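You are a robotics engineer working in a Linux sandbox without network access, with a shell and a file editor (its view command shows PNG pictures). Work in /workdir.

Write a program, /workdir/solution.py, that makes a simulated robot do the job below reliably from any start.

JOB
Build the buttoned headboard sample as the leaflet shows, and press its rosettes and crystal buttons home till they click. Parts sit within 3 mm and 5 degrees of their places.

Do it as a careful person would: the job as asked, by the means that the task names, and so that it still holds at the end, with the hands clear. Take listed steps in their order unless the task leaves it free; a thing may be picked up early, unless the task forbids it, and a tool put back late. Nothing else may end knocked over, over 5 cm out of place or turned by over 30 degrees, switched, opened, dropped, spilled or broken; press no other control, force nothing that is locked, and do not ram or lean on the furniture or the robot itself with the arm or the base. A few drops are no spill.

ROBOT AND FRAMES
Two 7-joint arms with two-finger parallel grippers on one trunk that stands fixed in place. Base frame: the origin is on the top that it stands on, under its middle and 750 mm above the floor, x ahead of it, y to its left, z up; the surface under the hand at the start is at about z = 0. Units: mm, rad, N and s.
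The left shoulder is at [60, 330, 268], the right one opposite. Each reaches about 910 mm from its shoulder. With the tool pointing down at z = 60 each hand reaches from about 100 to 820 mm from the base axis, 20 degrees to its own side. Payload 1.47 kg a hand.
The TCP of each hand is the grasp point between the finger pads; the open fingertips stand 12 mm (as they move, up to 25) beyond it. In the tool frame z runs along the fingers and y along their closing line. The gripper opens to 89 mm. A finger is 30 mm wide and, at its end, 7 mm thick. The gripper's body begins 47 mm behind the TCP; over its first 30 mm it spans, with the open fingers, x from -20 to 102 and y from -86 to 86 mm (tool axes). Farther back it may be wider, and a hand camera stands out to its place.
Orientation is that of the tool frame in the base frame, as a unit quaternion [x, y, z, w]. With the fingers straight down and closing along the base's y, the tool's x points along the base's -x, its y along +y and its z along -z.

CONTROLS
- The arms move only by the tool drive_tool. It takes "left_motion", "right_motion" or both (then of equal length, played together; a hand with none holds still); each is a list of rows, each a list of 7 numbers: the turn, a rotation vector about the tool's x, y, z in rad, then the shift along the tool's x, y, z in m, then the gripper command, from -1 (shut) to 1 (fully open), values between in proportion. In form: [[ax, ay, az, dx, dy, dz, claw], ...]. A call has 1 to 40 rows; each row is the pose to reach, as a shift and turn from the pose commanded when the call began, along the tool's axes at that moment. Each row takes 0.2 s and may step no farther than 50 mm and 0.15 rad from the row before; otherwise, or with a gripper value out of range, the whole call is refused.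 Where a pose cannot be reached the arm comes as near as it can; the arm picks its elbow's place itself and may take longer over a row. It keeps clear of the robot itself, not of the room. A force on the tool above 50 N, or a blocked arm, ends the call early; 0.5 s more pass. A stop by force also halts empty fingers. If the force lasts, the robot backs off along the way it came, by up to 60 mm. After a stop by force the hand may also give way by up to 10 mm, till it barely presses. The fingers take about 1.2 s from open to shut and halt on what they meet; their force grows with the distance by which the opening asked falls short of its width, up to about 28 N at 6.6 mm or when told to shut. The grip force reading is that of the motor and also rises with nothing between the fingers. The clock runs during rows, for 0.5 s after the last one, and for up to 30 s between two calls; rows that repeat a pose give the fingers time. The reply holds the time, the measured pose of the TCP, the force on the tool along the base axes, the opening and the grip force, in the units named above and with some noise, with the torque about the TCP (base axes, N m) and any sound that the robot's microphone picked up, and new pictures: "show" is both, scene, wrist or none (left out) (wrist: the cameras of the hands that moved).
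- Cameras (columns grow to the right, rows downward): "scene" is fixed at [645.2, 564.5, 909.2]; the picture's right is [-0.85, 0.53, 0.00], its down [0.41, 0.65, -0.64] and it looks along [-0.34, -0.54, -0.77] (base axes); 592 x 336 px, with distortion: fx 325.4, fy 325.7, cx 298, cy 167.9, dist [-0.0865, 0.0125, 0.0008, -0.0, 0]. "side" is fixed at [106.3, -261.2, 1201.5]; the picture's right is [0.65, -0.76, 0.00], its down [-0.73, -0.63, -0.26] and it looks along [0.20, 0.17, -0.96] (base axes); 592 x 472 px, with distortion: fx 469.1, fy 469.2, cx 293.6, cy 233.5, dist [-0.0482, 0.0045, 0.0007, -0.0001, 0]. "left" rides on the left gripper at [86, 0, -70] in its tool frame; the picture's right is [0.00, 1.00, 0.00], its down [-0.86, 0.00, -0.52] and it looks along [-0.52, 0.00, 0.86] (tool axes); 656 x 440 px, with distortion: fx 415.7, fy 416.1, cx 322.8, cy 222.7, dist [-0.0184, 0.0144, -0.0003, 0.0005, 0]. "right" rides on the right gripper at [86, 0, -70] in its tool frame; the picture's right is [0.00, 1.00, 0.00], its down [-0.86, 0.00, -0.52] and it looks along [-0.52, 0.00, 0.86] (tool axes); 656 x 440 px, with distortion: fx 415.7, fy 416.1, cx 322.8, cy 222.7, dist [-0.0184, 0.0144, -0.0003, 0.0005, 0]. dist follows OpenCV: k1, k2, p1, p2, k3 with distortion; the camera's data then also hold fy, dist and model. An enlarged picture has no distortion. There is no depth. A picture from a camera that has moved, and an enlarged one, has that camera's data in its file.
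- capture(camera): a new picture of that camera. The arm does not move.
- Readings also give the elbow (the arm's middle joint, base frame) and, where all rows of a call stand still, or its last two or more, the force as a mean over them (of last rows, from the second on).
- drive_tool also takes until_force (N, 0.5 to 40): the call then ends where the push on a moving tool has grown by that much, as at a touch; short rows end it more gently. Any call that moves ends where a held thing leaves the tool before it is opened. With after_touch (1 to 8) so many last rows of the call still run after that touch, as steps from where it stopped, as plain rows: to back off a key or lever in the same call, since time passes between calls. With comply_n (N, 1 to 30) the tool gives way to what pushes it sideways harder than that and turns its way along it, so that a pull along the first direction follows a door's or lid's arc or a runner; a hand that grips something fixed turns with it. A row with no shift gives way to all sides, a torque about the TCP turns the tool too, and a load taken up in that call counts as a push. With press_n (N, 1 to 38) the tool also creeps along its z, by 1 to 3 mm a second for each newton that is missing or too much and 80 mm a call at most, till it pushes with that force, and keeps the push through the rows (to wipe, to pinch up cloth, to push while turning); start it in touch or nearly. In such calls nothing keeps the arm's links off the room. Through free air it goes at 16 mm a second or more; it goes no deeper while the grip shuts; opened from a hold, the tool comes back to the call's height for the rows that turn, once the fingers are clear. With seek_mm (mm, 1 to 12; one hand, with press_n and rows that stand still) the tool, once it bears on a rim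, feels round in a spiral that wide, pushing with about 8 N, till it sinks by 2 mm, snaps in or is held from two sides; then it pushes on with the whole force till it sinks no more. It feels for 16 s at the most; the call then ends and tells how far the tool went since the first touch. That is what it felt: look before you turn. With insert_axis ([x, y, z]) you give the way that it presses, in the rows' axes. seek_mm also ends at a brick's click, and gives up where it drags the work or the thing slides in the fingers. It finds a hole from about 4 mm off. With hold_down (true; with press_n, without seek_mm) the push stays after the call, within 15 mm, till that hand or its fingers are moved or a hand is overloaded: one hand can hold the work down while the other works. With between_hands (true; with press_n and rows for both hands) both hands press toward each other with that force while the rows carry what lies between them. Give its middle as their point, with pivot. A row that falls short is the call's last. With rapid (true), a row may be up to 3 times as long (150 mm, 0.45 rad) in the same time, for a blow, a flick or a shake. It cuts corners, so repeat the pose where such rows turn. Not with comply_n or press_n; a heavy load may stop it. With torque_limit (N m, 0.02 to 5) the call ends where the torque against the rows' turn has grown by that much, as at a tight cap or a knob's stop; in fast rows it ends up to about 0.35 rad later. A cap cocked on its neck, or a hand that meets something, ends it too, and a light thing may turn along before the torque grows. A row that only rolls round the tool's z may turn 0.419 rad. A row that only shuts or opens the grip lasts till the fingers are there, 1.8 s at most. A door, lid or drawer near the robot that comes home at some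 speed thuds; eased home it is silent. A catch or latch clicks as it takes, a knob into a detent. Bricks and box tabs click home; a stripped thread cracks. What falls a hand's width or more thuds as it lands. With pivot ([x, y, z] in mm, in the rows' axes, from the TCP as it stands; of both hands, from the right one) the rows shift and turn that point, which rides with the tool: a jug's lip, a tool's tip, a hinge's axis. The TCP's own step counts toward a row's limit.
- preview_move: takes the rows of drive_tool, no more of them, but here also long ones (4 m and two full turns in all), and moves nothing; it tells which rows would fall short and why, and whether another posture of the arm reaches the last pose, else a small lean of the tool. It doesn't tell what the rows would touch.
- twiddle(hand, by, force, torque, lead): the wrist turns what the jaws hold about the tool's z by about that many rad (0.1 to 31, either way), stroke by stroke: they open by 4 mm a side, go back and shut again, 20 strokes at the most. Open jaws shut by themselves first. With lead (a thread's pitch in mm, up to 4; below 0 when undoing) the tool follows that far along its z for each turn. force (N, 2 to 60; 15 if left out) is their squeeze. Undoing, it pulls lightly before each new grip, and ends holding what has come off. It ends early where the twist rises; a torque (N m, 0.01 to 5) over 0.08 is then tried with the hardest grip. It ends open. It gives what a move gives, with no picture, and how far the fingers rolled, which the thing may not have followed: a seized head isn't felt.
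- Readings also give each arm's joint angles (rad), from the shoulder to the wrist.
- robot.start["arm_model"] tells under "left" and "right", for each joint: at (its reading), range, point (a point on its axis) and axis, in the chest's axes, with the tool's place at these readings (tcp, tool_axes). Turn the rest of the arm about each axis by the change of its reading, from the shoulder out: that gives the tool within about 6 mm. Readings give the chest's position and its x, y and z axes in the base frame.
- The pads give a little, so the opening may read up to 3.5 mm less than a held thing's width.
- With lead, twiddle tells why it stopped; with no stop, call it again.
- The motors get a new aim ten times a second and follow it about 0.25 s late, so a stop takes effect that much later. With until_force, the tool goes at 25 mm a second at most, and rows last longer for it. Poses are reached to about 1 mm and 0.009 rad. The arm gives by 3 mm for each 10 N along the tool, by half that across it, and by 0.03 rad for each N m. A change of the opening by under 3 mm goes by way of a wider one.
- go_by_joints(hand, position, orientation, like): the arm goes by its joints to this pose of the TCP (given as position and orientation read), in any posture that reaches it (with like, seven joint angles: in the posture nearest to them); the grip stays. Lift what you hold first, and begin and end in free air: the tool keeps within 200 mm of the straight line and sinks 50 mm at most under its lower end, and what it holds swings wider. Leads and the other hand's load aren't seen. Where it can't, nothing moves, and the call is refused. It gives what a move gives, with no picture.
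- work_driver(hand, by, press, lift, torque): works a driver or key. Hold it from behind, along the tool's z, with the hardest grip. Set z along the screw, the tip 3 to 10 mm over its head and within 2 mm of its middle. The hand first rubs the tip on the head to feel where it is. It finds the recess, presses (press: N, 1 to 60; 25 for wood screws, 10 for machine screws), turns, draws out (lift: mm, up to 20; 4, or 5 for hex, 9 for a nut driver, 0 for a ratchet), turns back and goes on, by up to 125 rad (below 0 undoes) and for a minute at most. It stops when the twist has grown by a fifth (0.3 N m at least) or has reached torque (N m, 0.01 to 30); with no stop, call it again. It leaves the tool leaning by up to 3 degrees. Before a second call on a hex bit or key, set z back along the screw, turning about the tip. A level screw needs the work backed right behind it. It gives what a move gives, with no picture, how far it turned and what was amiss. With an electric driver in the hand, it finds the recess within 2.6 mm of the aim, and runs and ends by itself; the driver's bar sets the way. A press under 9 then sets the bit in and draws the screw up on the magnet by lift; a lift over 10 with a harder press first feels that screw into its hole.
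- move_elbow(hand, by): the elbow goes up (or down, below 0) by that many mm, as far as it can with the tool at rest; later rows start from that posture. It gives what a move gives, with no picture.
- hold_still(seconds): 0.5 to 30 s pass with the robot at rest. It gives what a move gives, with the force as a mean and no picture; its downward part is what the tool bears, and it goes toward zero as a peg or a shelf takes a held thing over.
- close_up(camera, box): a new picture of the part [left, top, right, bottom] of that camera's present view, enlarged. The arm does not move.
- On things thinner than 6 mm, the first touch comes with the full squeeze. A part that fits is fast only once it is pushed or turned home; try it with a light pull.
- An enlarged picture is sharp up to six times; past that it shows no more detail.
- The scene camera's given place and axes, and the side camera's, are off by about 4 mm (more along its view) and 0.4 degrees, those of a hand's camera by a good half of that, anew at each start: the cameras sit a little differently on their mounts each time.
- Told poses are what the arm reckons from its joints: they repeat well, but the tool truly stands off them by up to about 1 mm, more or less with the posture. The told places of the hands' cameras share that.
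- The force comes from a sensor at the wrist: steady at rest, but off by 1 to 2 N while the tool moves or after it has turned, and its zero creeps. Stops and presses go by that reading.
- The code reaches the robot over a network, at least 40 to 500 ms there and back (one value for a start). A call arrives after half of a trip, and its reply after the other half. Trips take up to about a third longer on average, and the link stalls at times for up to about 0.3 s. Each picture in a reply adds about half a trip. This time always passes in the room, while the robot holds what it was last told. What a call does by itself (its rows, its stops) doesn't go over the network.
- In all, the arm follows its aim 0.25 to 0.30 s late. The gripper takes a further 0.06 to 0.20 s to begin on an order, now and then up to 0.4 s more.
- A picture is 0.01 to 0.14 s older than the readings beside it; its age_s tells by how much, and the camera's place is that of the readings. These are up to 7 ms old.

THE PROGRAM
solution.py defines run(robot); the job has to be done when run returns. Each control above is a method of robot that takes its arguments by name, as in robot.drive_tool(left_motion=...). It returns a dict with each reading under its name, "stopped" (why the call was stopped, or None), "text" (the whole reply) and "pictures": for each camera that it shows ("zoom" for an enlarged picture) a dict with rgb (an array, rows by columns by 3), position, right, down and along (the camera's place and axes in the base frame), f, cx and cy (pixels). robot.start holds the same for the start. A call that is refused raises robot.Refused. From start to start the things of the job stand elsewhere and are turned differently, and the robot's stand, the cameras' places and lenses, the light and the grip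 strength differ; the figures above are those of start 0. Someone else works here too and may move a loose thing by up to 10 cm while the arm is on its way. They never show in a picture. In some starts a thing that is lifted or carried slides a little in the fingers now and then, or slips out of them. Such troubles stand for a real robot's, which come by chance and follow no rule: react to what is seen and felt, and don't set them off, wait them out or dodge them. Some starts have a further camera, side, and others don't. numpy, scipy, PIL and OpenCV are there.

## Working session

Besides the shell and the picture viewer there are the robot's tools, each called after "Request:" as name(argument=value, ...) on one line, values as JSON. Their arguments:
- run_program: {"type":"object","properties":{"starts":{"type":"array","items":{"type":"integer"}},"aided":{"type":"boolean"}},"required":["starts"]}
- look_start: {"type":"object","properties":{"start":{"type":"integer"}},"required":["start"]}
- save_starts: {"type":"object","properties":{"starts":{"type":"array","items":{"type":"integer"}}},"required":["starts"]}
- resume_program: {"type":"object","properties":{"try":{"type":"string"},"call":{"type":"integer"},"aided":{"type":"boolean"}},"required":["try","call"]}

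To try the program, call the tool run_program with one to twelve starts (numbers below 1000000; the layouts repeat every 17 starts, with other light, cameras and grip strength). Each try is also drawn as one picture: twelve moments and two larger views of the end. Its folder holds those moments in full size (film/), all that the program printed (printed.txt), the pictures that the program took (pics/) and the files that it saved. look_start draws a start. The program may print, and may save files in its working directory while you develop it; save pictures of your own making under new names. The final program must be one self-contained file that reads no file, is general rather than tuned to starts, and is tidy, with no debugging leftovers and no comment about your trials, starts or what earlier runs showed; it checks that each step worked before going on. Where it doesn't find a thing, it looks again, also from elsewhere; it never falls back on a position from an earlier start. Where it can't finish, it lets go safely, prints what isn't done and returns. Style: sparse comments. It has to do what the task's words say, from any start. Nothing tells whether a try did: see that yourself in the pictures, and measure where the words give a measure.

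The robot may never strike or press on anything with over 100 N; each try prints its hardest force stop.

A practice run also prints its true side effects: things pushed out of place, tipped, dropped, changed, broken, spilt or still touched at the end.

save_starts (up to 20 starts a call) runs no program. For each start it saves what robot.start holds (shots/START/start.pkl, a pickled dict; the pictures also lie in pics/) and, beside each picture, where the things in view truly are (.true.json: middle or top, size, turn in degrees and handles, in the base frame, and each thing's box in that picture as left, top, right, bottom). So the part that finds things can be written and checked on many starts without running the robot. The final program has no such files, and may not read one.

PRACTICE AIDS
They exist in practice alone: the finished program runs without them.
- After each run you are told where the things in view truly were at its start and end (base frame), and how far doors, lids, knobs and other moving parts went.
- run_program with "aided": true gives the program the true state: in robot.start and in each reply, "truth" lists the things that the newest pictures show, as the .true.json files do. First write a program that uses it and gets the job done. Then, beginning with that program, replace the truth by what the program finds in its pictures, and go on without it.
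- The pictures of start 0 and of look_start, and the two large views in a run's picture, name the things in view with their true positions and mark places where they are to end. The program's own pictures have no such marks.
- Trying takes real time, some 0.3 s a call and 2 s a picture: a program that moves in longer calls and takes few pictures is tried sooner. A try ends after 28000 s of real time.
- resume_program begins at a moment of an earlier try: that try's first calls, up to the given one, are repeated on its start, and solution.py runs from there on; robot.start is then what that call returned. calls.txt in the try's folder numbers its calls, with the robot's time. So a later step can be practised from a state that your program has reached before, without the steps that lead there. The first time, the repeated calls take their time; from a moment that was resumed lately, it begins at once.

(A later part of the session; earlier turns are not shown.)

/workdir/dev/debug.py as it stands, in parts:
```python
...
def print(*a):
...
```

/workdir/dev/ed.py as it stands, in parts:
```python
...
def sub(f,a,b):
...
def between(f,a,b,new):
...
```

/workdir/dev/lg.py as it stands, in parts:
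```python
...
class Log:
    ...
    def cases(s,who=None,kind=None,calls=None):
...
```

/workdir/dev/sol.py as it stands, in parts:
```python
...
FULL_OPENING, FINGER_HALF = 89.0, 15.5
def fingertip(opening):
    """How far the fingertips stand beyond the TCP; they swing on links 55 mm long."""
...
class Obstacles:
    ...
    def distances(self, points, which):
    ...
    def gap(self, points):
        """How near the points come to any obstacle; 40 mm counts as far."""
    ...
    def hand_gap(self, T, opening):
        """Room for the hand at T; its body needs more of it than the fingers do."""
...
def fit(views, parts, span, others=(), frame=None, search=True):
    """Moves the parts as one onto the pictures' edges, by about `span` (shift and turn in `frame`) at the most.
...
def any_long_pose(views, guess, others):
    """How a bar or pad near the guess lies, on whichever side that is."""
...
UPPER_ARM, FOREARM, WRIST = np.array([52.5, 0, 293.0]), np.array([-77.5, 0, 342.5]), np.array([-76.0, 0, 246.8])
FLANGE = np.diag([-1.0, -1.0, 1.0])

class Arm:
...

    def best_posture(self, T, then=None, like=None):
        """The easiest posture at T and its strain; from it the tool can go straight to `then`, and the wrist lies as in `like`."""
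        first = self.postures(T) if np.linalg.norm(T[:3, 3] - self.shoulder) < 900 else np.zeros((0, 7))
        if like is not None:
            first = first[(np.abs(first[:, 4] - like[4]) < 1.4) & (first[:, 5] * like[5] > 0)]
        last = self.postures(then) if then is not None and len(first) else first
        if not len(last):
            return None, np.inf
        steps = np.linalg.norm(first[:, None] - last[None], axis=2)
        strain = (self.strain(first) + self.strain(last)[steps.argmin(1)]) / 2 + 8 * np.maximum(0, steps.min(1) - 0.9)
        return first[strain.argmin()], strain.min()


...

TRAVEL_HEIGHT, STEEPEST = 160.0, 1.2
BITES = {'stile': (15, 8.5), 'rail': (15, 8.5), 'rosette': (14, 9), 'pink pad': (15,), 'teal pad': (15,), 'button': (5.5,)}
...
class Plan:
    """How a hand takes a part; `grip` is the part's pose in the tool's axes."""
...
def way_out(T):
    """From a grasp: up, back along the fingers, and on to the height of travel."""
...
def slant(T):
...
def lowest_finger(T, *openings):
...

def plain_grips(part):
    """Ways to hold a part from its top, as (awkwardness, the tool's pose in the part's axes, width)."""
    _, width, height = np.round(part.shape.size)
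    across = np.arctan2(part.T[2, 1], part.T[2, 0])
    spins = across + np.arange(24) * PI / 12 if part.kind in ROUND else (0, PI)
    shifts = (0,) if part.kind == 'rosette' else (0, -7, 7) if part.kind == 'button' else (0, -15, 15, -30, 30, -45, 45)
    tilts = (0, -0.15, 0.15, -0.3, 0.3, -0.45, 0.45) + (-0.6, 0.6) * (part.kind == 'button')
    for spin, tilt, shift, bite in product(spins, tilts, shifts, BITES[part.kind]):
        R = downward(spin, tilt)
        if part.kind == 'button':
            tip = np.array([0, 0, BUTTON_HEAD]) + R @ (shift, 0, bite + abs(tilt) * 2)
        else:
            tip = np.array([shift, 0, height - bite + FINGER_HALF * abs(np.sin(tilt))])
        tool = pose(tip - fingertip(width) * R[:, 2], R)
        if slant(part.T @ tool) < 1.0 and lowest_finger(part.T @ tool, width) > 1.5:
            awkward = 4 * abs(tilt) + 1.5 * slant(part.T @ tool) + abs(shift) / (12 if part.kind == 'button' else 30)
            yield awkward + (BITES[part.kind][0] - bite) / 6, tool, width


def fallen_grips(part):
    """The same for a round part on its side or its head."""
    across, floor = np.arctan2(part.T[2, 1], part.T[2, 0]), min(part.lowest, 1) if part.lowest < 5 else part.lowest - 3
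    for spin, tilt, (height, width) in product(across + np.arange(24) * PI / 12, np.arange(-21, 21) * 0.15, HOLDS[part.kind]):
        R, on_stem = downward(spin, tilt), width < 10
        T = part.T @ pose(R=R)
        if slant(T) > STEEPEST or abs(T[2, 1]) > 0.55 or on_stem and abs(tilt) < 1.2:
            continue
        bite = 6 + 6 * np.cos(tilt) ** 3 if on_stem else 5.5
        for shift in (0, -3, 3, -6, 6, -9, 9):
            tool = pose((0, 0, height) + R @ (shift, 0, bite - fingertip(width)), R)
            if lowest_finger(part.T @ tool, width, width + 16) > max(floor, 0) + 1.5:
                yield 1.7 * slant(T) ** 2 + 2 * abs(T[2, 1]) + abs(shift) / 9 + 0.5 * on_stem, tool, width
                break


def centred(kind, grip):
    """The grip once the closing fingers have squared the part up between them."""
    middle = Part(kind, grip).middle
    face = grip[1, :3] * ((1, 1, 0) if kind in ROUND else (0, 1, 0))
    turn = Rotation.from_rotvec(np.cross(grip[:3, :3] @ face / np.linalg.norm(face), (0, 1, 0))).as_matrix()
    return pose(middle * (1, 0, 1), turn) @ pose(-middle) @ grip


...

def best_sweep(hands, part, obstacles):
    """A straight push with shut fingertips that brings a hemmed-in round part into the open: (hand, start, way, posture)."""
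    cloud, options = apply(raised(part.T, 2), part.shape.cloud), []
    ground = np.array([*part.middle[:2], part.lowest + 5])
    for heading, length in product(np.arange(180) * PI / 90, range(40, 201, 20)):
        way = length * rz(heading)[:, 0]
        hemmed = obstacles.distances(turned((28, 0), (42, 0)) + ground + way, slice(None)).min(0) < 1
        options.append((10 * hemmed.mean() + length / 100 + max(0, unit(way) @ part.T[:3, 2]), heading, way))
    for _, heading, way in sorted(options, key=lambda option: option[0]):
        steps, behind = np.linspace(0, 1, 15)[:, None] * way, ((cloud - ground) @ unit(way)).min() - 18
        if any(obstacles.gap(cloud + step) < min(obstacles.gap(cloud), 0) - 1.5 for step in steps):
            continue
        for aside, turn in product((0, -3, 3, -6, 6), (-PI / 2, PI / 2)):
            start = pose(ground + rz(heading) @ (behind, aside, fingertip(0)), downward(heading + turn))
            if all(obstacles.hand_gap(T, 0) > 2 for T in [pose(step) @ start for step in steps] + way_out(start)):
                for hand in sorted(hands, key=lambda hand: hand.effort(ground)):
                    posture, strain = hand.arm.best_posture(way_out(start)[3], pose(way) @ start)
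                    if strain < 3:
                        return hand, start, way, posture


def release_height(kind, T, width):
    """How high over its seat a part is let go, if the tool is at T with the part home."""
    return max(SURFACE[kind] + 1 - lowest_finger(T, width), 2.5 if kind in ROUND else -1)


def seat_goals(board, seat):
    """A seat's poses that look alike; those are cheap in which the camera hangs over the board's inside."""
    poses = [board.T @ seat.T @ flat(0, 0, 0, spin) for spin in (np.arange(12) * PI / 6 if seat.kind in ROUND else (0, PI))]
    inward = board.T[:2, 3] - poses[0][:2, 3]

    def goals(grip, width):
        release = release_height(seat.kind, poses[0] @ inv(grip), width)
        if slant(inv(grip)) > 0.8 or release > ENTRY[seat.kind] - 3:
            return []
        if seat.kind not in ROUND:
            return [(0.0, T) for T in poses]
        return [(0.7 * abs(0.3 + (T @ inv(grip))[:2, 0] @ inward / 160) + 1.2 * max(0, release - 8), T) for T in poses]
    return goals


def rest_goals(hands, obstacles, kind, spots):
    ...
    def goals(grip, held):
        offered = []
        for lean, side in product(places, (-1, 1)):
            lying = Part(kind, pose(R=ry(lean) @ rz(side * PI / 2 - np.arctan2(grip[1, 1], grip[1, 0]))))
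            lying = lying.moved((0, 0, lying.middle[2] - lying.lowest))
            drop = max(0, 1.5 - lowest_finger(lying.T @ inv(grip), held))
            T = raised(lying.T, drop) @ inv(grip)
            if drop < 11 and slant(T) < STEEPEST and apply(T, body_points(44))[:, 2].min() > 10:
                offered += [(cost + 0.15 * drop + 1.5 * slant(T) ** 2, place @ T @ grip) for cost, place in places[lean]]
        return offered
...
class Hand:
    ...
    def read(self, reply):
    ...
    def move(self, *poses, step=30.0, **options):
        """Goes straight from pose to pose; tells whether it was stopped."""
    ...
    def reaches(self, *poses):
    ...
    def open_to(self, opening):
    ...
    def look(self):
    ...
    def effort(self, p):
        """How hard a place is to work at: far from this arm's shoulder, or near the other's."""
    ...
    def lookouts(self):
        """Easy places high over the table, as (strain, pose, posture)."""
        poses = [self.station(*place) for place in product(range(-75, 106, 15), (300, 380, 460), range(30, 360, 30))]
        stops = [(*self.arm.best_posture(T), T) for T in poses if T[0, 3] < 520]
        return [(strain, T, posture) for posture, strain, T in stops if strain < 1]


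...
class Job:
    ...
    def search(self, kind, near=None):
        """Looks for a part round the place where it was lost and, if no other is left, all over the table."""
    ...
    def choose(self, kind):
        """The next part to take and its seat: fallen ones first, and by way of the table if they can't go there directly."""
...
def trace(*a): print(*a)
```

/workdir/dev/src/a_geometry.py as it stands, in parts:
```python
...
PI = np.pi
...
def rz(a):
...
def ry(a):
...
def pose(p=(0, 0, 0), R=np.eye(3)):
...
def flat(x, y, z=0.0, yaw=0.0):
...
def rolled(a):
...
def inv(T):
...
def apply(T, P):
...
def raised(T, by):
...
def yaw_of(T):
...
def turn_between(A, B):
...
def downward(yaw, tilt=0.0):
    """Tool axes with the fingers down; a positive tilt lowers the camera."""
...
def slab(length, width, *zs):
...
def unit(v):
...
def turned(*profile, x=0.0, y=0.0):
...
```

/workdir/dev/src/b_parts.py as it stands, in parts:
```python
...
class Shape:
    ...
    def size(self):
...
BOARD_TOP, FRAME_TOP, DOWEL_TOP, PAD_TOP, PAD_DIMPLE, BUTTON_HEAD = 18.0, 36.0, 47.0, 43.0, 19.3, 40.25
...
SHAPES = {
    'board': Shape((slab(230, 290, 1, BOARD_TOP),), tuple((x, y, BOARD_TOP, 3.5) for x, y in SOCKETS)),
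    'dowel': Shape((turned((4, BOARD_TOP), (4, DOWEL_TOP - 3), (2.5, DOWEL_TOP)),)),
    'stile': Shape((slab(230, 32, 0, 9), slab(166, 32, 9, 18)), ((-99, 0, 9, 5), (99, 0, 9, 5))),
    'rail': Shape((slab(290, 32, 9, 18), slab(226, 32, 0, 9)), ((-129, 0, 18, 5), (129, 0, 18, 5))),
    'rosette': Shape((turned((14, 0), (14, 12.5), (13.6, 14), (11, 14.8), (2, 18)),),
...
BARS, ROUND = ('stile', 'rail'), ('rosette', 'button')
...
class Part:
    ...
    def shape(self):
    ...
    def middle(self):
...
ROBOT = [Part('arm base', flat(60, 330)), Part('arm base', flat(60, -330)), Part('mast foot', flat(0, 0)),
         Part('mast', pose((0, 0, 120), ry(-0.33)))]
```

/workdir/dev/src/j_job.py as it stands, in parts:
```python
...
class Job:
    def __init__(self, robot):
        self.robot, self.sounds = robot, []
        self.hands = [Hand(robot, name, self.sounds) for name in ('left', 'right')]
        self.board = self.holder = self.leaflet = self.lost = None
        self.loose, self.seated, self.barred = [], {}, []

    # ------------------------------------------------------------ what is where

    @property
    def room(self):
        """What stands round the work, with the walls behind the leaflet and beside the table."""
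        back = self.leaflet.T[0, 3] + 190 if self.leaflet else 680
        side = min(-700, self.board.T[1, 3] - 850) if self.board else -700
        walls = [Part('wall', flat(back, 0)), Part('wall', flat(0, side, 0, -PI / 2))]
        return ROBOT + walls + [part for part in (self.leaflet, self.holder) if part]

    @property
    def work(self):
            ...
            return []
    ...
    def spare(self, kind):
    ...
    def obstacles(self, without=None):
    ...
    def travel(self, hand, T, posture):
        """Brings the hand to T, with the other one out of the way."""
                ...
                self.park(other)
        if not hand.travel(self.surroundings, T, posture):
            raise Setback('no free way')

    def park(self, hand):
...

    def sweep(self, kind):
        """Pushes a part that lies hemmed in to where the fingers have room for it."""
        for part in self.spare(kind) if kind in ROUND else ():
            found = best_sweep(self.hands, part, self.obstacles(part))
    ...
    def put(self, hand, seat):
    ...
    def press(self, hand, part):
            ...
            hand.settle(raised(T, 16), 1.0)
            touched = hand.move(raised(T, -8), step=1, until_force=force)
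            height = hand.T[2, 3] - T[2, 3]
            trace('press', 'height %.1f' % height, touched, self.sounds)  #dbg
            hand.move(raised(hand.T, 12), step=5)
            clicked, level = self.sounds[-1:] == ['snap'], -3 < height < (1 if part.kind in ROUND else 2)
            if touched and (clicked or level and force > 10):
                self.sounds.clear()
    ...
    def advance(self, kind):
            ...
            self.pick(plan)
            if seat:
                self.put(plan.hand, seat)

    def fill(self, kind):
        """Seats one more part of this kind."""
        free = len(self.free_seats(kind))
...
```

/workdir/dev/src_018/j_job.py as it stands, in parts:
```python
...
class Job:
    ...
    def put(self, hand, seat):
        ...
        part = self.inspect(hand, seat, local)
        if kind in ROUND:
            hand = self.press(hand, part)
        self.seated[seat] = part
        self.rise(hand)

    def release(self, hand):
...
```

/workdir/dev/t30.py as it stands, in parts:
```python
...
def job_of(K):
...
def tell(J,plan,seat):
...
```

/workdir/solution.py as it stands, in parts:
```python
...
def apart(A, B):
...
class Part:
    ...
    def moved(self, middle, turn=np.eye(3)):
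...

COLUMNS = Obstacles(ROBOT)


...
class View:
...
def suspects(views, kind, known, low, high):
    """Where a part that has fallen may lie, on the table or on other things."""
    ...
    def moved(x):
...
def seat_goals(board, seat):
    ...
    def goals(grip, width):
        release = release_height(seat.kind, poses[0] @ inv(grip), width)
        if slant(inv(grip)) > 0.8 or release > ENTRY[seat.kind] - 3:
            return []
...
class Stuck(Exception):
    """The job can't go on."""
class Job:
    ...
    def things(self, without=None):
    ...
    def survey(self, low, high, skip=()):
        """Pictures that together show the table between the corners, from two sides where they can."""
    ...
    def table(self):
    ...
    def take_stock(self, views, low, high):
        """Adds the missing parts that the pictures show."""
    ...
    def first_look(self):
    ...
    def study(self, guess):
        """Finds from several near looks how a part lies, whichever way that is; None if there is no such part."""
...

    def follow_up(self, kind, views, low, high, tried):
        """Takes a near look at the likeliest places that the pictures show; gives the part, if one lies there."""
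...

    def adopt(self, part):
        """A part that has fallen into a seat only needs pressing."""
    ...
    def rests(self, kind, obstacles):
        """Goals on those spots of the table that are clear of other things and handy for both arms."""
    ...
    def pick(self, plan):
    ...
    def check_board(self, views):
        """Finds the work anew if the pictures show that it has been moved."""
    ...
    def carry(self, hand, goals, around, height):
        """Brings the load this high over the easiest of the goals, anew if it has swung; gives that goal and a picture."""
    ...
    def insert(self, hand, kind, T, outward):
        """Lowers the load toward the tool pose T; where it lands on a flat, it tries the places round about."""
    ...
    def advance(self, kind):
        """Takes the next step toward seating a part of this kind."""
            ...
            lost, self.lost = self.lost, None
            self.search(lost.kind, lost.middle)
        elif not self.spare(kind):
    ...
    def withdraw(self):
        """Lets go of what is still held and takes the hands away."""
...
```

```bash
cd /workdir/dev; cat > /tmp/e1.py <<'EOF'
from ed import *
sub('g_', '''    def best_posture(self, T, then=None, like=None):''', '''    def best_posture(self, T, then=None, like=None, slack=1.4):''')
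sub('g_', '''like[4]) < 1.4)''', '''like[4]) < slack)''')
between('h_', 'def plain_grips(part):', 'def fallen_grips(part):', '''def plain_grips(part):
    """Ways to hold a part from its upper side, as (awkwardness, the tool's pose in the part's axes, width)."""
    _, width, height = np.round(part.shape.size)
    frame = pose((0, 0, height / 2)) @ rolled(-part.upper_side * PI / 2)
    width, height = (height, width) if part.upper_side % 2 else (width, height)
    spins, shifts, tilts, rolls = (0, PI), np.arange(-45, 46, 15), np.arange(-3, 4) * 0.15, (0,)
    if part.kind in ROUND:
        spins, shifts = np.arctan2(part.T[2, 1], part.T[2, 0]) + np.arange(24) * PI / 12, (0,)
    elif part.studied:
        shifts, rolls = [shift for shift in range(-75, 76, 15) if abs(shift) < part.shape.size[0] / 2 - 20], (0, -0.2, 0.2)
    if part.kind == 'button':
        shifts, tilts = (0, -7, 7), np.arange(-4, 5) * 0.15
    for spin, tilt, roll, shift, bite in product(spins, tilts, rolls, shifts, BITES[part.kind]):
        R = rolled(roll)[:3, :3] @ downward(spin, tilt)
        if part.kind == 'button':
            tip = np.array([0, 0, BUTTON_HEAD - height / 2]) + R @ (shift, 0, bite + abs(tilt) * 2)
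        else:
            tip = np.array([shift, 0, height / 2 - bite + FINGER_HALF * abs(np.sin(tilt))])
        tool = frame @ pose(tip - fingertip(width) * R[:, 2], R)
        if slant(part.T @ tool) < 1.0 and lowest_finger(part.T @ tool, width) > 1.5:
            off = abs(abs(shift) - 30 * bool(part.upper_side)) / (12 if part.kind == 'button' else 30)
            yield 4 * abs(tilt) + 15 * abs(roll) + 1.5 * slant(part.T @ tool) + off + (BITES[part.kind][0] - bite) / 6, tool, width


''')
sub('h_', '''grip[1, :3] * ((1, 1, 0) if kind in ROUND else (0, 1, 0))''', '''grip[1, :3] * (1, 1, 0) if kind in ROUND else np.round(grip[1, :3])''')
between('h_', 'def best_sweep(', 'def release_height(', '''def best_sweep(hands, part, obstacles):
    """A straight push with shut fingertips that brings a hemmed-in part into the open: (hand, start, way, posture)."""
    cloud, ground, options = apply(raised(part.T, 2), part.shape.cloud), np.array([*part.middle[:2], part.lowest]), []
    headings, girdle = np.arange(180) * PI / 90, turned((28, 5), (42, 5))
    if part.kind not in ROUND:
        headings = yaw_of(part.T) + np.add.outer((0, PI), (0, -0.05, 0.05, -0.15, 0.15)).ravel()
        girdle = np.vstack([slab(length, part.shape.size[1] + more, 5) for length, more in product((0, 40, 80, 120), (20, 48))])
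    for heading, length in product(headings, range(40, 201, 20)):
        way = length * rz(heading)[:, 0]
        hemmed = obstacles.distances(apply(flat(*ground + way, yaw_of(part.T)), girdle), slice(None)).min(0) < 1
        options.append((10 * hemmed.mean() + length / 100 + max(0, unit(way) @ part.T[:3, 2]), heading, way))
    heights = [z for z in (5, 11, 18) if z < np.ptp(cloud[:, 2]) - 5]
    for _, heading, way in sorted(options, key=lambda option: option[0]):
        steps, behind = np.linspace(0, 1, 15)[:, None] * way, ((cloud - ground) @ unit(way)).min() - 18
        if any(obstacles.gap(cloud + step) < min(obstacles.gap(cloud), 0) - 1.5 for step in steps):
            continue
        for z, turn, aside in product(heights, (-PI / 2, PI / 2, 0, PI), (0, -3, 3, -6, 6)):
            start = pose(ground + rz(heading) @ (behind, aside, z + fingertip(0)), downward(heading + turn))
            if all(obstacles.hand_gap(T, 0) > 2 for T in [pose(step) @ start for step in steps] + way_out(start)):
                for hand in sorted(hands, key=lambda hand: hand.effort(ground)):
                    posture, strain = hand.arm.best_posture(way_out(start)[3], pose(way) @ start)
                    if strain < 3:
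                        return hand, start, way, posture


def meetings(giver, taker, obstacles):
    """Where a hand can offer a bar or pad so that the other gets it by its top: (pose, posture, the taker's plan)."""
    load, options = giver.load, []
    _, width, height = np.round(load.shape.size)
    along = inv(load.T)[0, 3]
    shifts = [shift for shift in (along - 65, along + 65) if abs(shift) < max(70, abs(along))]
    grips = [inv(pose((shift, 0, height - 15 + fingertip(width)), downward(spin))) for shift, spin in product(shifts, (0, PI))]
    for x, y, z, yaw, roll in product((300, 380), (-70, 0, 70), (240, 320), np.arange(12) * PI / 6, np.arange(-4, 5) * PI / 8):
        part = Part(load.kind, flat(x, y, z, yaw) @ rolled(roll))
        offer = part.T @ inv(load.T)
        inward = (offer[1, 2] + part.T[1, 2]) * taker.side
        if offer[2, 2] > 0.2 or inward < 0.8 or obstacles.gap(apply(offer, giver.points)) < 35:
            continue
        posture, strain = giver.arm.best_posture(offer, like=giver.joints, slack=2)
        for grip in grips if strain < 4 else ():
            T = part.T @ inv(grip)
            own, more = taker.arm.best_posture(T @ STAND_OFF, T, taker.lookouts[0][2], 2)
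            if more < 4 and obstacles.hand_gap(T @ STAND_OFF, 89) > 25:
                options.append((offer, posture, Plan(taker, part, grip, width, width + 26, own, strain + more - inward)))
    return sorted(options, key=lambda option: option[2].cost)


''')
sub('h_', '''TRAVEL_HEIGHT, STEEPEST = 160.0, 1.2''', '''TRAVEL_HEIGHT, STEEPEST, STAND_OFF = 160.0, 1.2, pose((0, 0, -90))''')
sub('h_', '''            lying = Part(kind, pose(R=ry(lean) @ rz(side * PI / 2 - np.arctan2(grip[1, 1], grip[1, 0]))))
''', '''            if kind in ROUND:
                lying = Part(kind, pose(R=ry(lean) @ rz(side * PI / 2 - np.arctan2(grip[1, 1], grip[1, 0]))))
            else:
                lying = Part(kind, flat(0, 0, 0, PI * (side > 0)) @ rolled(Part(kind, pose(R=downward(0)) @ grip).upper_side * PI / 2))
''')
sub('i_', '''        return [(strain, T, posture) for posture, strain, T in stops if strain < 1]''', '''        return [(strain, T, posture) for posture, strain, T in stops if strain < 1]''')
sub('j_', '''    @property
    def surroundings(self):
        """All that an arm must keep clear of, apart from the robot itself."""
        return Obstacles(self.room[len(ROBOT):] + self.work + self.loose)
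''', '''    def surroundings(self, hand):
        """All that this arm must keep clear of, apart from the robot itself."""
        held = [other.held for other in self.hands if other.load and other is not hand]
        return Obstacles(self.room[len(ROBOT):] + self.work + self.loose + held)
''')
import re
s = open('src/j_job.py').read().replace('self.surroundings, ', 'self.surroundings(hand), '); open('src/j_job.py', 'w').write(s)
sub('j_', '''        for part in self.spare(kind) if kind in ROUND else ():''', '''        for part in self.spare(kind):''')
sub('j_', '''    def sweep(self, kind):''', '''    def turn_over(self, giver):
        """Passes a bar or pad that lay on its edge or its face to the other hand, which takes it by its top."""
        taker = self.hands[giver is self.hands[0]]
        for offer, posture, plan in meetings(giver, taker, self.obstacles())[:30:5]:
            trace('meeting', giver.name, offer[:3, 3], offer[:3, 2], posture, plan.posture, 'cost %.1f' % plan.cost)  #dbg
            self.park(taker)
            taker.open_to(plan.opening)
            if not (giver.travel(self.surroundings(giver), offer, posture)
                    and taker.travel(self.surroundings(taker), giver.held.T @ inv(plan.grip) @ STAND_OFF, plan.posture)):
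                continue
            part = giver.held
            D, share, _ = fit([taker.look()], [part], (4, 5, 3, 0.05, 0.05, 0.08), frame=pose(part.middle, part.T[:3, :3]))
            trace('offered', apply(D, part.middle) - part.middle, turn_between(part.T, D @ part.T) * 1000, 'share %.2f' % share)  #dbg
            part.T = D @ part.T if share > 0.4 else part.T
            T = part.T @ inv(plan.grip)
            if taker.reaches(T @ STAND_OFF, T) and not taker.move(T @ STAND_OFF, T, step=5, until_force=5):
                taker.open_to(0)
                trace('taken', taker.opening, taker.force, giver.force)  #dbg
                if abs(taker.opening - plan.width + 1) < 3:
                    taker.load, taker.width, giver.load = Part(part.kind, centred(part.kind, inv(taker.T) @ part.T)), plan.width, None
                    giver.open_to(giver.width + 26)
                    giver.move(giver.T @ STAND_OFF, until_force=8)
                    return self.travel(taker, *min(taker.lookouts, key=lambda stop: np.abs(stop[2] - taker.joints).sum())[1:])
            taker.open_to(plan.opening)
            taker.move(T @ STAND_OFF)

    def sweep(self, kind):''')
sub('j_', '''            if seat:
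                self.put(plan.hand, seat)
''', '''            if seat:
                self.put(plan.hand, seat)
            elif plan.part.upper_side:
                self.turn_over(plan.hand)
''')
sub('j_', '''            touched = hand.move(raised(T, -8), step=1, until_force=force)''', '''            hand.move(raised(T, -8), step=1, until_force=force)''')
sub('j_', '''height, touched, self.sounds)''', '''height, bool(hand.stopped), self.sounds)''')
sub('j_', '''            if touched and (clicked or level and force > 10):''', '''            if clicked or level and (force > 10 or part.kind not in ROUND):''')
EOF
cat ed.py e.sh; bash e.sh /tmp/e1.py; cat t30.py | head -60
```

```text
import glob
def _p(f): return glob.glob('/workdir/dev/src/'+f.replace('.py','')+'*.py')[0]
def sub(f,a,b):
    f=_p(f); s=open(f).read(); assert s.count(a)==1,(f,a,s.count(a)); open(f,'w').write(s.replace(a,b))
def between(f,a,b,new):
    f=_p(f); s=open(f).read(); i=s.index(a); j=s.index(b,i) if b else len(s); open(f,'w').write(s[:i]+new+s[j:])
PYTHONPATH=/workdir/dev python "$@" && bash /workdir/dev/build.sh dev/debug.py
from t22 import *
np.set_printoptions(precision=1,suppress=True)
for f in ('res28_0.pkl','res28_7.pkl'):
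    r=pickle.load(open(f,'rb')); r.pop(('6',4),0); res.update(r)
st=pickle.load(open('/workdir/shots/0/start.pkl','rb'))
class R: start=st
def job_of(K):
    J=Job(R); J.board=[p for p in K if p.kind=='board'][0]; J.leaflet=[p for p in K if p.kind=='leaflet'][0]; J.holder=next((p for p in K if p.kind=='holder'),None)
    for p in K:
        if p.kind in BITES:
            l=Part(p.kind,inv(J.board.T)@p.T); seat=next((s for s in SEATS if s.kind==p.kind and np.linalg.norm(s.middle-l.middle)<3),None)
            if seat: J.seated[seat]=l
            else: J.loose.append(p)
    return J
def tell(J,plan,seat):
    h=plan.hand; T=plan.part.T@inv(plan.grip); kind=plan.part.kind
    O=Obstacles(J.room) if seat else J.obstacles(plan.part); goals=seat_goals(J.board,seat) if seat else J.rests(kind,O)
    c,goal,q=put_choice(h.arm,plan.posture,O,plan.grip,plan.width,goals(plan.grip,plan.width)); G=Part(kind,goal); U=goal@inv(plan.grip)
    print('     %s %s cost %.1f w %d open %d slant %.0f camup %.2f beta %.0f -> lean %.0f slant %.0f camup %.2f drop %.1f'%('SEAT' if seat else 'rest',h.name,plan.cost,plan.width,plan.opening,np.degrees(slant(T)),T[2,0],np.degrees(slant(inv(plan.grip))),np.degrees(G.lean),np.degrees(slant(U)),U[2,0],release_height(kind,U,plan.width) if seat else G.lowest),G.middle[:2],flush=True)
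    return G
if __name__=='__main__':
  for s in sys.argv[1:]:
    L,D=drops(f'018_start{s}')
    for i,(k,p,t,at,sv,near,known,area) in enumerate(D):
        if (s,i) not in {**res,**LONG}: continue
        J=job_of(known_at(s,D,i)); J.loose=[p for p in J.loose if p.kind!=k or p.lean>.2]; part=Part(k,{**res,**LONG}[s,i],studied=True); J.loose.append(part)
        print(s,i,k,part.middle,'lean %.0f'%np.degrees(part.lean))
        for step in range(3):
            t0=time.time(); keep=[p for p in J.loose if p.kind==k and p is not part]; J.spare=lambda k:[part]; J.barred=[]
            try: plan,seat=J.choose(k)
            except Stuck: print('     STUCK %.0fs'%(time.time()-t0)); break
            G=tell(J,plan,seat); time.time()-t0>10 and print('     %.0fs'%(time.time()-t0))
            if seat: break
            lean={'button':1.24 if .3<G.lean<1.5 else G.lean,'rosette':0 if G.lean<.9 else 1.57 if G.lean<2 else G.lean}.get(k,0); a=G.T[:3,2]; J.loose.remove(part)
            part=G.moved(G.middle,least_turn(a,rz(np.arctan2(a[1],a[0]))@ry(lean)@(0,0,1))); part=part.moved(part.middle-(0,0,part.lowest)); part.studied=True; J.loose.append(part)
```

```bash
cd /workdir/dev; cat > /tmp/e1.py <<'EOF'
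from ed import *
sub('h_', 'taker.lookouts[0][2], 2)', 'EASY_WRIST, 2)')
sub('g_', '''FLANGE = np.diag([-1.0, -1.0, 1.0])''', '''FLANGE, EASY_WRIST = np.diag([-1.0, -1.0, 1.0]), np.array([0, 0, 0, 0, 0, PI / 2, 0])''')
EOF
bash e.sh /tmp/e1.py; cat t34.py; cat t33.py; sed -n 1,40p lg.py
```

```text
"""re-run the logged long studies"""
from lg import *
import re,time
np.set_printoptions(precision=1,suppress=True)
for run in sys.argv[1:]:
    L=Log(run); seen=set(); txt=open(f'/workdir/runs/{run}/trace.txt').read()
    for c,w,V,P,span,O,frame,out in L.cases(who=['any_long_pose']):
        if c in seen or len(seen)>=(3 if '25' in run else 9): continue
        seen.add(c); m=re.search(r'\[%d\] study \D+\[([^\]]*)\] (.*)'%c,txt); mid=np.array(m.group(1).split(),float); k=P[0].kind
        g=Part(k,flat(mid[0],mid[1],mid[2]-SHAPES[k].size[2]/2,yaw_of(P[0].T)+.02)); t=time.time()
        p=any_long_pose(V,g,O); tr=[(x.get('centre',x.get('middle'))) for v in V[-1:] for x in v.truth or [] if k.split()[-1] in x['name'] and np.linalg.norm(np.array(x.get('centre',x.get('middle')))-p.middle)<25]
        print(run,c,k,p.middle,'side',p.upper_side,'lean %.2f low %.1f score %.2f %.0fs'%(p.lean,p.lowest,p.score,time.time()-t),tr,flush=True)
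from lg import *
import time
from t30 import job_of,tell
np.set_printoptions(precision=1,suppress=True)
L=Log('020_start12'); c=[x for x in L.fits if x[1]=='track'][-1]
K=[Part(k,T) for k,T in c[5]]
c0=[x for x in L.fits if x[1]=='any_round_pose'][0]; K+=[Part(k,T) for k,T in c0[5] if k in('leaflet','holder')]
J=job_of(K); print([(p.kind,p.middle,p.lean) for p in J.loose])
J.loose=[p for p in J.loose if p.lean>1]; p=J.loose[0]
t=time.time(); r=best_sweep(J.hands,p,J.obstacles(p)); print(time.time()-t, r and (r[0].name,r[1],r[2]))
print(J.holder.T,J.board.T)
"""lg.py RUN call [call...] [-k zoom] [-full]: overlays of the logged fits"""
from data import *
import sol
class Log:
    def __init__(s,run):
        s.raw,s.off,s.fits=pickle.load(open(f'/workdir/runs/{run}/log.pkl','rb')); s.cache={}
    def view(s,i):
        if i not in s.cache:
            h,p,o,t=s.raw[i]; p=dict(p); p['rgb']=cv2.imdecode(p['rgb'],1)[...,::-1].copy(); v=View(p,s.off[h],o); v.truth=t; v.id=i; v.hand=h
            if len(s.cache)>40: s.cache.clear()
            s.cache[i]=v
        return s.cache[i]
    def cases(s,who=None,kind=None,calls=None):
        for c,w,ids,parts,span,others,frame,out in s.fits:
            if (who and w not in who) or (kind and kind not in parts[0][0]) or (calls and c not in calls): continue
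            P=[Part(k,T) for k,T in parts]; O=[next((p for p in P if p.kind==k and np.allclose(p.T,T)),None) or Part(k,T) for k,T in others]
            yield c,w,[s.view(i) for i in ids],P,span,O,frame,out
if __name__=='__main__':
    L=Log(sys.argv[1]); calls=[int(a) for a in sys.argv[2:] if a.isdigit()]; ims=[]; lab=[]; full='-full' in sys.argv
    for c in calls:
        cs=list(L.cases(calls=[c]))
        if not cs: ims.append(L.view(c).rgb[...,::-1]); lab.append(c)
        for c,w,V,P,span,O,frame,(D,q,n) in cs:
            if w=='track' and '-track' not in sys.argv: continue
            M={p:Part(p.kind,D@p.T) for p in P}
            ims.append(overlay(V[-1],list(M.values()),[M.get(o,o) for o in O],k=2 if full else 4,crop=not full)); lab.append(f'{c} {w} {q:.2f}')
    n=len(ims); cols=min(n,2 if full or n==4 else 3); w=750 if full else 480
    sheet(ims,cols,w,int(w*.68) if full else w,lab)
```

```bash
cd /workdir/dev; cat > t35.py <<'EOF'
"""plans for the fallen long parts of run 021"""
from lg import *
import re,time
from t30 import job_of,tell
np.set_printoptions(precision=1,suppress=True)
cache='res35.pkl'; import os
R=pickle.load(open(cache,'rb')) if os.path.exists(cache) else {}
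for run in sys.argv[1:]:
    if run not in R:
        L=Log(run); seen=set(); txt=open(f'/workdir/runs/{run}/trace.txt').read(); R[run]=[]
        for c,w,V,P,span,O,frame,out in L.cases(who=['any_long_pose']):
            if c in seen or len(seen)>=2: continue
            seen.add(c); m=re.search(r'\[%d\] study \D+\[([^\]]*)\] (.*)'%c,txt); mid=np.array(m.group(1).split(),float); k=P[0].kind
            g=Part(k,flat(mid[0],mid[1],mid[2]-SHAPES[k].size[2]/2,yaw_of(P[0].T)+.02))
            p=any_long_pose(V,g,O); R[run].append((c,(p.kind,p.T),[(o.kind,o.T) for o in O]))
        pickle.dump(R,open(cache,'wb'))
    for c,(k,T),O in R[run]:
        part=Part(k,T,studied=True); J=job_of([Part(*o) for o in O]); J.loose.append(part); J.spare=lambda k:[part]
        print(run,c,k,part.middle,'side',part.upper_side,'lean %.2f'%part.lean); t=time.time()
        plan,seat=J.choose(k); print('   %.0fs'%(time.time()-t))
        if not plan:
            t=time.time(); r=best_sweep(J.hands,part,J.obstacles(part)); print('   sweep %.0fs'%(time.time()-t), r and (r[0].name,r[1][:3,3],r[2])); continue
        tell(J,plan,seat); print('     tool in part',inv(plan.grip)[:3,3],inv(plan.grip)[:3,2])
        if part.upper_side:
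            h=plan.hand; h.load=Part(k,centred(k,plan.grip)); h.joints=plan.posture; h.opening=plan.width; J.loose.remove(part); t=time.time()
            M=meetings(h,J.hands[h is J.hands[0]],J.obstacles()); print('   meetings',len(M),'%.0fs'%(time.time()-t), plan.posture)
            for offer,q,p in M[:30:5]: print('      %.1f'%p.cost,offer[:3,3],offer[:3,2],(p.part.T@inv(p.grip))[:3,2],q,p.posture)
EOF
time python t35.py 021_start21 021_start26 021_start25 021_start29 2>&1 | grep -v '^\s*long'
```

```text
021_start21 207 rail [ 451.9 -376.4   15.6] side 1 lean 1.57
   1s
     rest right cost 1.0 w 18 open 34 slant 0 camup -0.00 beta 90 -> lean 90 slant 0 camup 0.00 drop -0.0 [ 340.6 -472.2]
     tool in part [-30.  26.   9.] [ 0. -1. -0.]
   meetings 279 1s [-0.  -0.3 -0.1  2.5 -0.   0.9 -0.1]
      -1.3 [410.   68.4 347.5] [ 0.   0.4 -0.9] [-0.  -0.9 -0.4] [ 0.9 -0.  -0.1  1.9  0.3  1.1 -2.5] [-0.1 -0.6 -0.1  2.5  1.1  1.6 -0.4]
      -1.2 [410.  -90.6 258.3] [ 0.   0.9 -0.4] [-0.  -0.4 -0.9] [-0.3 -0.2  0.3  2.5  1.4  1.3  2.5] [ 0.9 -0.3 -0.1  2.1  0.3  1.1  0.7]
      -1.2 [330.  -90.6 338.3] [ 0.   0.9 -0.4] [-0.  -0.4 -0.9] [ 0.1 -0.7  0.   2.7  1.3  1.3  2.8] [ 0.9 -0.5 -0.   2.   0.2  1.3  0.9]
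      -1.2 [400.  -25.4 344.7] [ 0.4  0.6 -0.7] [-0.4 -0.6 -0.7] [ 0.7 -0.5 -0.   2.5  0.6  0.5 -2.4] [ 0.4 -0.2 -0.2  1.9  0.7  1.7 -0.3]
      -1.2 [320.   44.6 344.7] [ 0.4  0.6 -0.7] [-0.4 -0.6 -0.7] [ 1.  -0.6 -0.   2.6  0.1  0.4 -1.8] [ 0.1 -0.5 -0.   2.1  0.7  1.8 -0.4]
      -1.2 [410.   -1.6 267.5] [ 0.   0.4 -0.9] [-0.  -0.9 -0.4] [ 0.6 -0.2 -0.   2.2  0.4  0.9 -2.7] [ 0.3 -0.6 -0.2  2.7  1.2  1.2  2.6]
021_start26 121 stile [ 435.3 -240.4   16.7] side -1 lean 1.57
   1s
     rest right cost 2.5 w 18 open 34 slant 0 camup -0.00 beta 90 -> lean 90 slant 0 camup 0.00 drop 0.0 [ 270.9 -481.9]
     tool in part [ 30.  -32.5   9. ] [ 0.  1. -0.]
   meetings 283 1s [ 0.2 -0.1  0.   2.3  0.   0.9  0.2]
      -1.4 [410.  -86.6 269.3] [ 0.   0.7 -0.7] [ 0.  -0.7 -0.7] [ 0.3 -0.3 -0.1  2.4  0.9  1.  -0.2] [ 0.5 -0.5  0.   2.5  0.9  0.9  0.1]
      -1.4 [410.  -16.6 349.3] [ 0.   0.7 -0.7] [ 0.  -0.7 -0.7] [ 0.4 -0.3  0.1  2.2  0.9  1.   0.1] [ 0.4 -0.6 -0.1  2.3  0.7  1.2  0.2]
      -1.3 [330.  -96.6 340.8] [ 0.   0.9 -0.4] [ 0.  -0.4 -0.9] [ 0.1 -0.7  0.   2.7  1.2  1.4 -0.4] [ 0.9 -0.5 -0.   2.   0.2  1.3  0.9]
      -1.3 [410.  -26.6 260.8] [ 0.   0.9 -0.4] [ 0.  -0.4 -0.9] [ 0.6 -0.2 -0.2  2.5  1.4  1.  -0.6] [ 0.6 -0.5 -0.   2.2  0.3  1.2  0.5]
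      -1.3 [410.   43.4 340.8] [ 0.   0.9 -0.4] [ 0.  -0.4 -0.9] [ 0.9 -0.2 -0.3  2.3  1.4  0.9 -0.4] [ 0.5 -0.5 -0.   2.   0.3  1.5 -2.7]
      -1.2 [330.  -96.6 260.8] [ 0.   0.9 -0.4] [ 0.  -0.4 -0.9] [ 0.3 -0.6 -0.2  2.8  1.3  1.2 -0.6] [ 0.9 -0.5  0.   2.3  0.3  1.1 -2.3]
021_start26 129 stile [274.8 -32.7  15.5] side 0 lean 0.09
   16s
   sweep 3s None
021_start25 118 stile [ 447.  -382.     8.7] side 2 lean 3.12
   2s
     rest right cost 6.4 w 32 open 48 slant 17 camup -0.30 beta 163 -> lean 180 slant 17 camup -0.30 drop 0.0 [ 200.  -462.8]
     tool in part [ -7.7   0.  -13. ] [-0.3 -0.   1. ]
   meetings 54 0s [ 0.1  0.1 -0.2  2.1 -0.1  1.2 -0.2]
      -1.4 [292.3 -13.  320. ] [-0.3  1.   0. ] [ 0. -1. -0.] [ 0.8 -0.3 -0.5  2.7  1.5  1.5 -0.8] [ 0.  -0.4 -0.1  2.7  1.5  1.6  2.4]
      -0.8 [366.8 -77.4 240. ] [0.2 1.  0. ] [-0.5 -0.9 -0. ] [-0.3 -0.3  0.4  2.9  1.9  1.5 -1. ] [ 0.1  0.6  0.1  1.7  1.3  1.8 -0.8]
      -0.7 [292.3  57.  240. ] [-0.3  1.   0. ] [ 0. -1. -0.] [-0.8  0.1  1.3  2.6  1.7  1.4 -1. ] [ 0.8 -0.1 -1.1  2.7  1.2  1.7  2.1]
      -0.5 [292.3  57.  320. ] [-0.3  1.   0. ] [ 0. -1. -0.] [-0.2 -0.3  0.6  2.6  1.8  1.6 -0.8] [ 0.2 -0.3 -0.5  2.6  1.2  1.7 -0.8]
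      -0.3 [315.2   0.2 320. ] [-0.7  0.7  0. ] [ 0.9 -0.5 -0. ] [-0.1  0.2  0.4  2.2  1.2  1.9  2.4] [ 1.6 -0.8  0.4  3.  -1.5  1.2  0.7]
      -0.2 [372.3 -13.  320. ] [-0.3  1.   0. ] [ 0. -1. -0.] [ 1.4 -0.1 -1.2  2.4  1.5  1.6 -0.8] [ 1.4 -0.4 -1.3  2.5  1.3  1.2 -0.7]
021_start25 192 stile [ 482.5 -234.6   52.4] side 0 lean 0.06
   0s
     SEAT right cost 0.1 w 32 open 48 slant 4 camup 0.06 beta 0 -> lean 0 slant 0 camup 0.00 drop -1.0 [444.2  22.3]
     tool in part [ 0.   0.  27.6] [ 0.  0. -1.]
021_start29 131 stile [433.8 -83.5  26.9] side 0 lean 0.00
   0s
     SEAT left cost 0.8 w 32 open 48 slant 0 camup 0.00 beta 0 -> lean 0 slant 0 camup 0.00 drop -1.0 [ 476.7 -134.3]
     tool in part [ 0.   0.  27.6] [ 0.  0. -1.]
021_start29 205 stile [ 439.9 -184.5    8.9] side 0 lean 0.00
   2s
     SEAT right cost 5.0 w 32 open 38 slant 0 camup 0.00 beta 0 -> lean 0 slant 0 camup 0.00 drop -1.0 [453.8 121.1]
     tool in part [75.   0.  27.6] [ 0.  0. -1.]
real	0m56.714s
user	0m55.698s
sys	0m0.377s
```

```bash
cd /workdir/dev; cat > /tmp/e1.py <<'EOF'
from ed import *
between('j_', '    def follow_up(', '    def adopt(', '''    def follow_up(self, kind, views, low, high, tried, hunches=()):
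        """Takes a near look at the likeliest places that the pictures show; gives the part, if one lies there."""
        def new(guess):
            return all(other.kind != kind or apart(guess.T, other.T) > 20 for other in tried)

        likely = [guess for guess in suspects(views, kind, self.things(), low, high) if guess.score > 0.3 and new(guess)]
        trace('suspects', kind, [(guess.middle, round(float(guess.score), 2)) for guess in likely[:4]])  #dbg
        for guess in filter(new, [*likely[:3], *hunches]):
            tried.append(guess)
            part = self.study(guess)
            if part:
                self.loose.append(part)
                return part

    def search(self, kind, lost=None):
        """Looks for a part round the place where it was lost and, if no other is left, all over the table."""
        areas, views, tried = [] if self.spare(kind) else [self.table()] * 2, [], []
        if lost:
            reach, (low, high) = 190 + SHAPES[kind].size[0] / 2, self.table()
            areas.insert(0, (np.maximum(low, lost.middle[:2] - reach), np.minimum(high, lost.middle[:2] + reach)))
        for low, high in areas:
            known = len(self.loose)
            views += self.survey(low, high, views)
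            self.check_board(views)
            part = self.follow_up(kind, views, low, high, tried, [lowered(lost, self.obstacles())] if lost else [])
            if part:
                return self.adopt(part)
            self.take_stock(views, low, high)
            if any(part.kind == kind for part in self.loose[known:]):
                return
        if not self.spare(kind):
            raise Stuck(f'no further {kind} is to be found')

''')
sub('j_', 'self.search(lost.kind, lost.middle)', 'self.search(lost.kind, lost)')
sub('c_', '''COLUMNS = Obstacles(ROBOT)
''', '''def lowered(part, obstacles):
    """The part, brought straight down on what lies under it."""
    while min(part.lowest, obstacles.gap(apply(part.T, part.shape.cloud))) > 3:
        part = part.moved(part.middle - (0, 0, 3))
    return part


COLUMNS = Obstacles(ROBOT)
''')
sub('h_', '''        if slant(inv(grip)) > 0.8 or release''', '''        if slant(inv(grip)) > 0.8 or abs(inv(grip)[0, 3]) > 58 or release''')
EOF
bash e.sh /tmp/e1.py
cat > x_flip.py <<'EOF'


# dev: turn a long part upside down (or drop it on its edge) on purpose, then let the program recover
import os
_start = int(os.getcwd().split('start')[-1])
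def _run(robot):
    job = Job(robot); job.first_look()
    kind = ('stile', 'rail', 'teal pad')[_start % 3]; edge = _start // 3 % 2 and kind != 'teal pad'
    def step():
        try: job.advance(kind)
        except (Setback, robot.Refused) as s:
            trace('SETBACK', s); job.lost = getattr(s, 'lost', None) or job.lost
    for n in range(4):
        try:
            plan = job.aside(job.spare(kind)); job.pick(plan); break
        except Setback as s:
            trace('SETBACK', s); job.lost = s.lost or job.lost
            if job.lost: lost, job.lost = job.lost, None; job.search(kind, lost)
    hand = plan.hand; h = hand.load.shape.size[2] / 2
    if edge:
        obstacles = job.obstacles()
        goal, _ = job.carry(hand, job.rests(kind, obstacles), obstacles, 60)
        P = hand.held; side = np.sign(P.T[:3, 1] @ (hand.arm.shoulder - P.middle))
        def at(a, z): return pose((*P.middle[:2], z), P.T[:3, :3]) @ rolled(-side * a) @ pose((0, 0, -h)) @ inv(hand.load.T)
        hand.move(at(0.4, 70), at(0.8, 70), at(1.25, 70), until_force=8); hand.move(at(1.25, 50), until_force=8, step=5)
        job.lost = hand.held; hand.load = None; hand.open_to(70); hand.move(hand.T @ STAND_OFF); hand.move(raised(hand.T, 100)); hand.move(at(0, 200))
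    else:
        hand.load.T = hand.load.T @ pose((0, 0, h)) @ rolled(PI) @ pose((0, 0, -h))
        job.turn_over(hand)
    trace('PREPARED', kind, edge)
    for n in range(12):
        spare = [p for p in job.spare(kind) if p.studied]
        trace('state', n, [(p.middle, p.upper_side) for p in spare], [bool(h.load) for h in job.hands])
        if spare and not spare[0].upper_side and not job.lost: break
        step()
    job.withdraw()
EOF
bash build.sh dev/debug.py dev/x_flip.py; cat build.sh; cd ..; python -c "import ast;ast.parse(open('solution.py').read())"; tail -5 solution.py
```

```text
#!/bin/bash
# build.sh [extra files...] : solution.py = src/*.py + extras ; build.sh final : strips #dbg lines
cd /workdir; cat dev/src/*.py > dev/sol.py
if [ "$1" = final ]; then grep -v '#dbg$' dev/sol.py > solution.py; else cat dev/sol.py "$@" > solution.py; fi
echo 'def trace(*a): print(*a)' >> dev/sol.py
        spare = [p for p in job.spare(kind) if p.studied]
        trace('state', n, [(p.middle, p.upper_side) for p in spare], [bool(h.load) for h in job.hands])
        if spare and not spare[0].upper_side and not job.lost: break
        step()
    job.withdraw()
```

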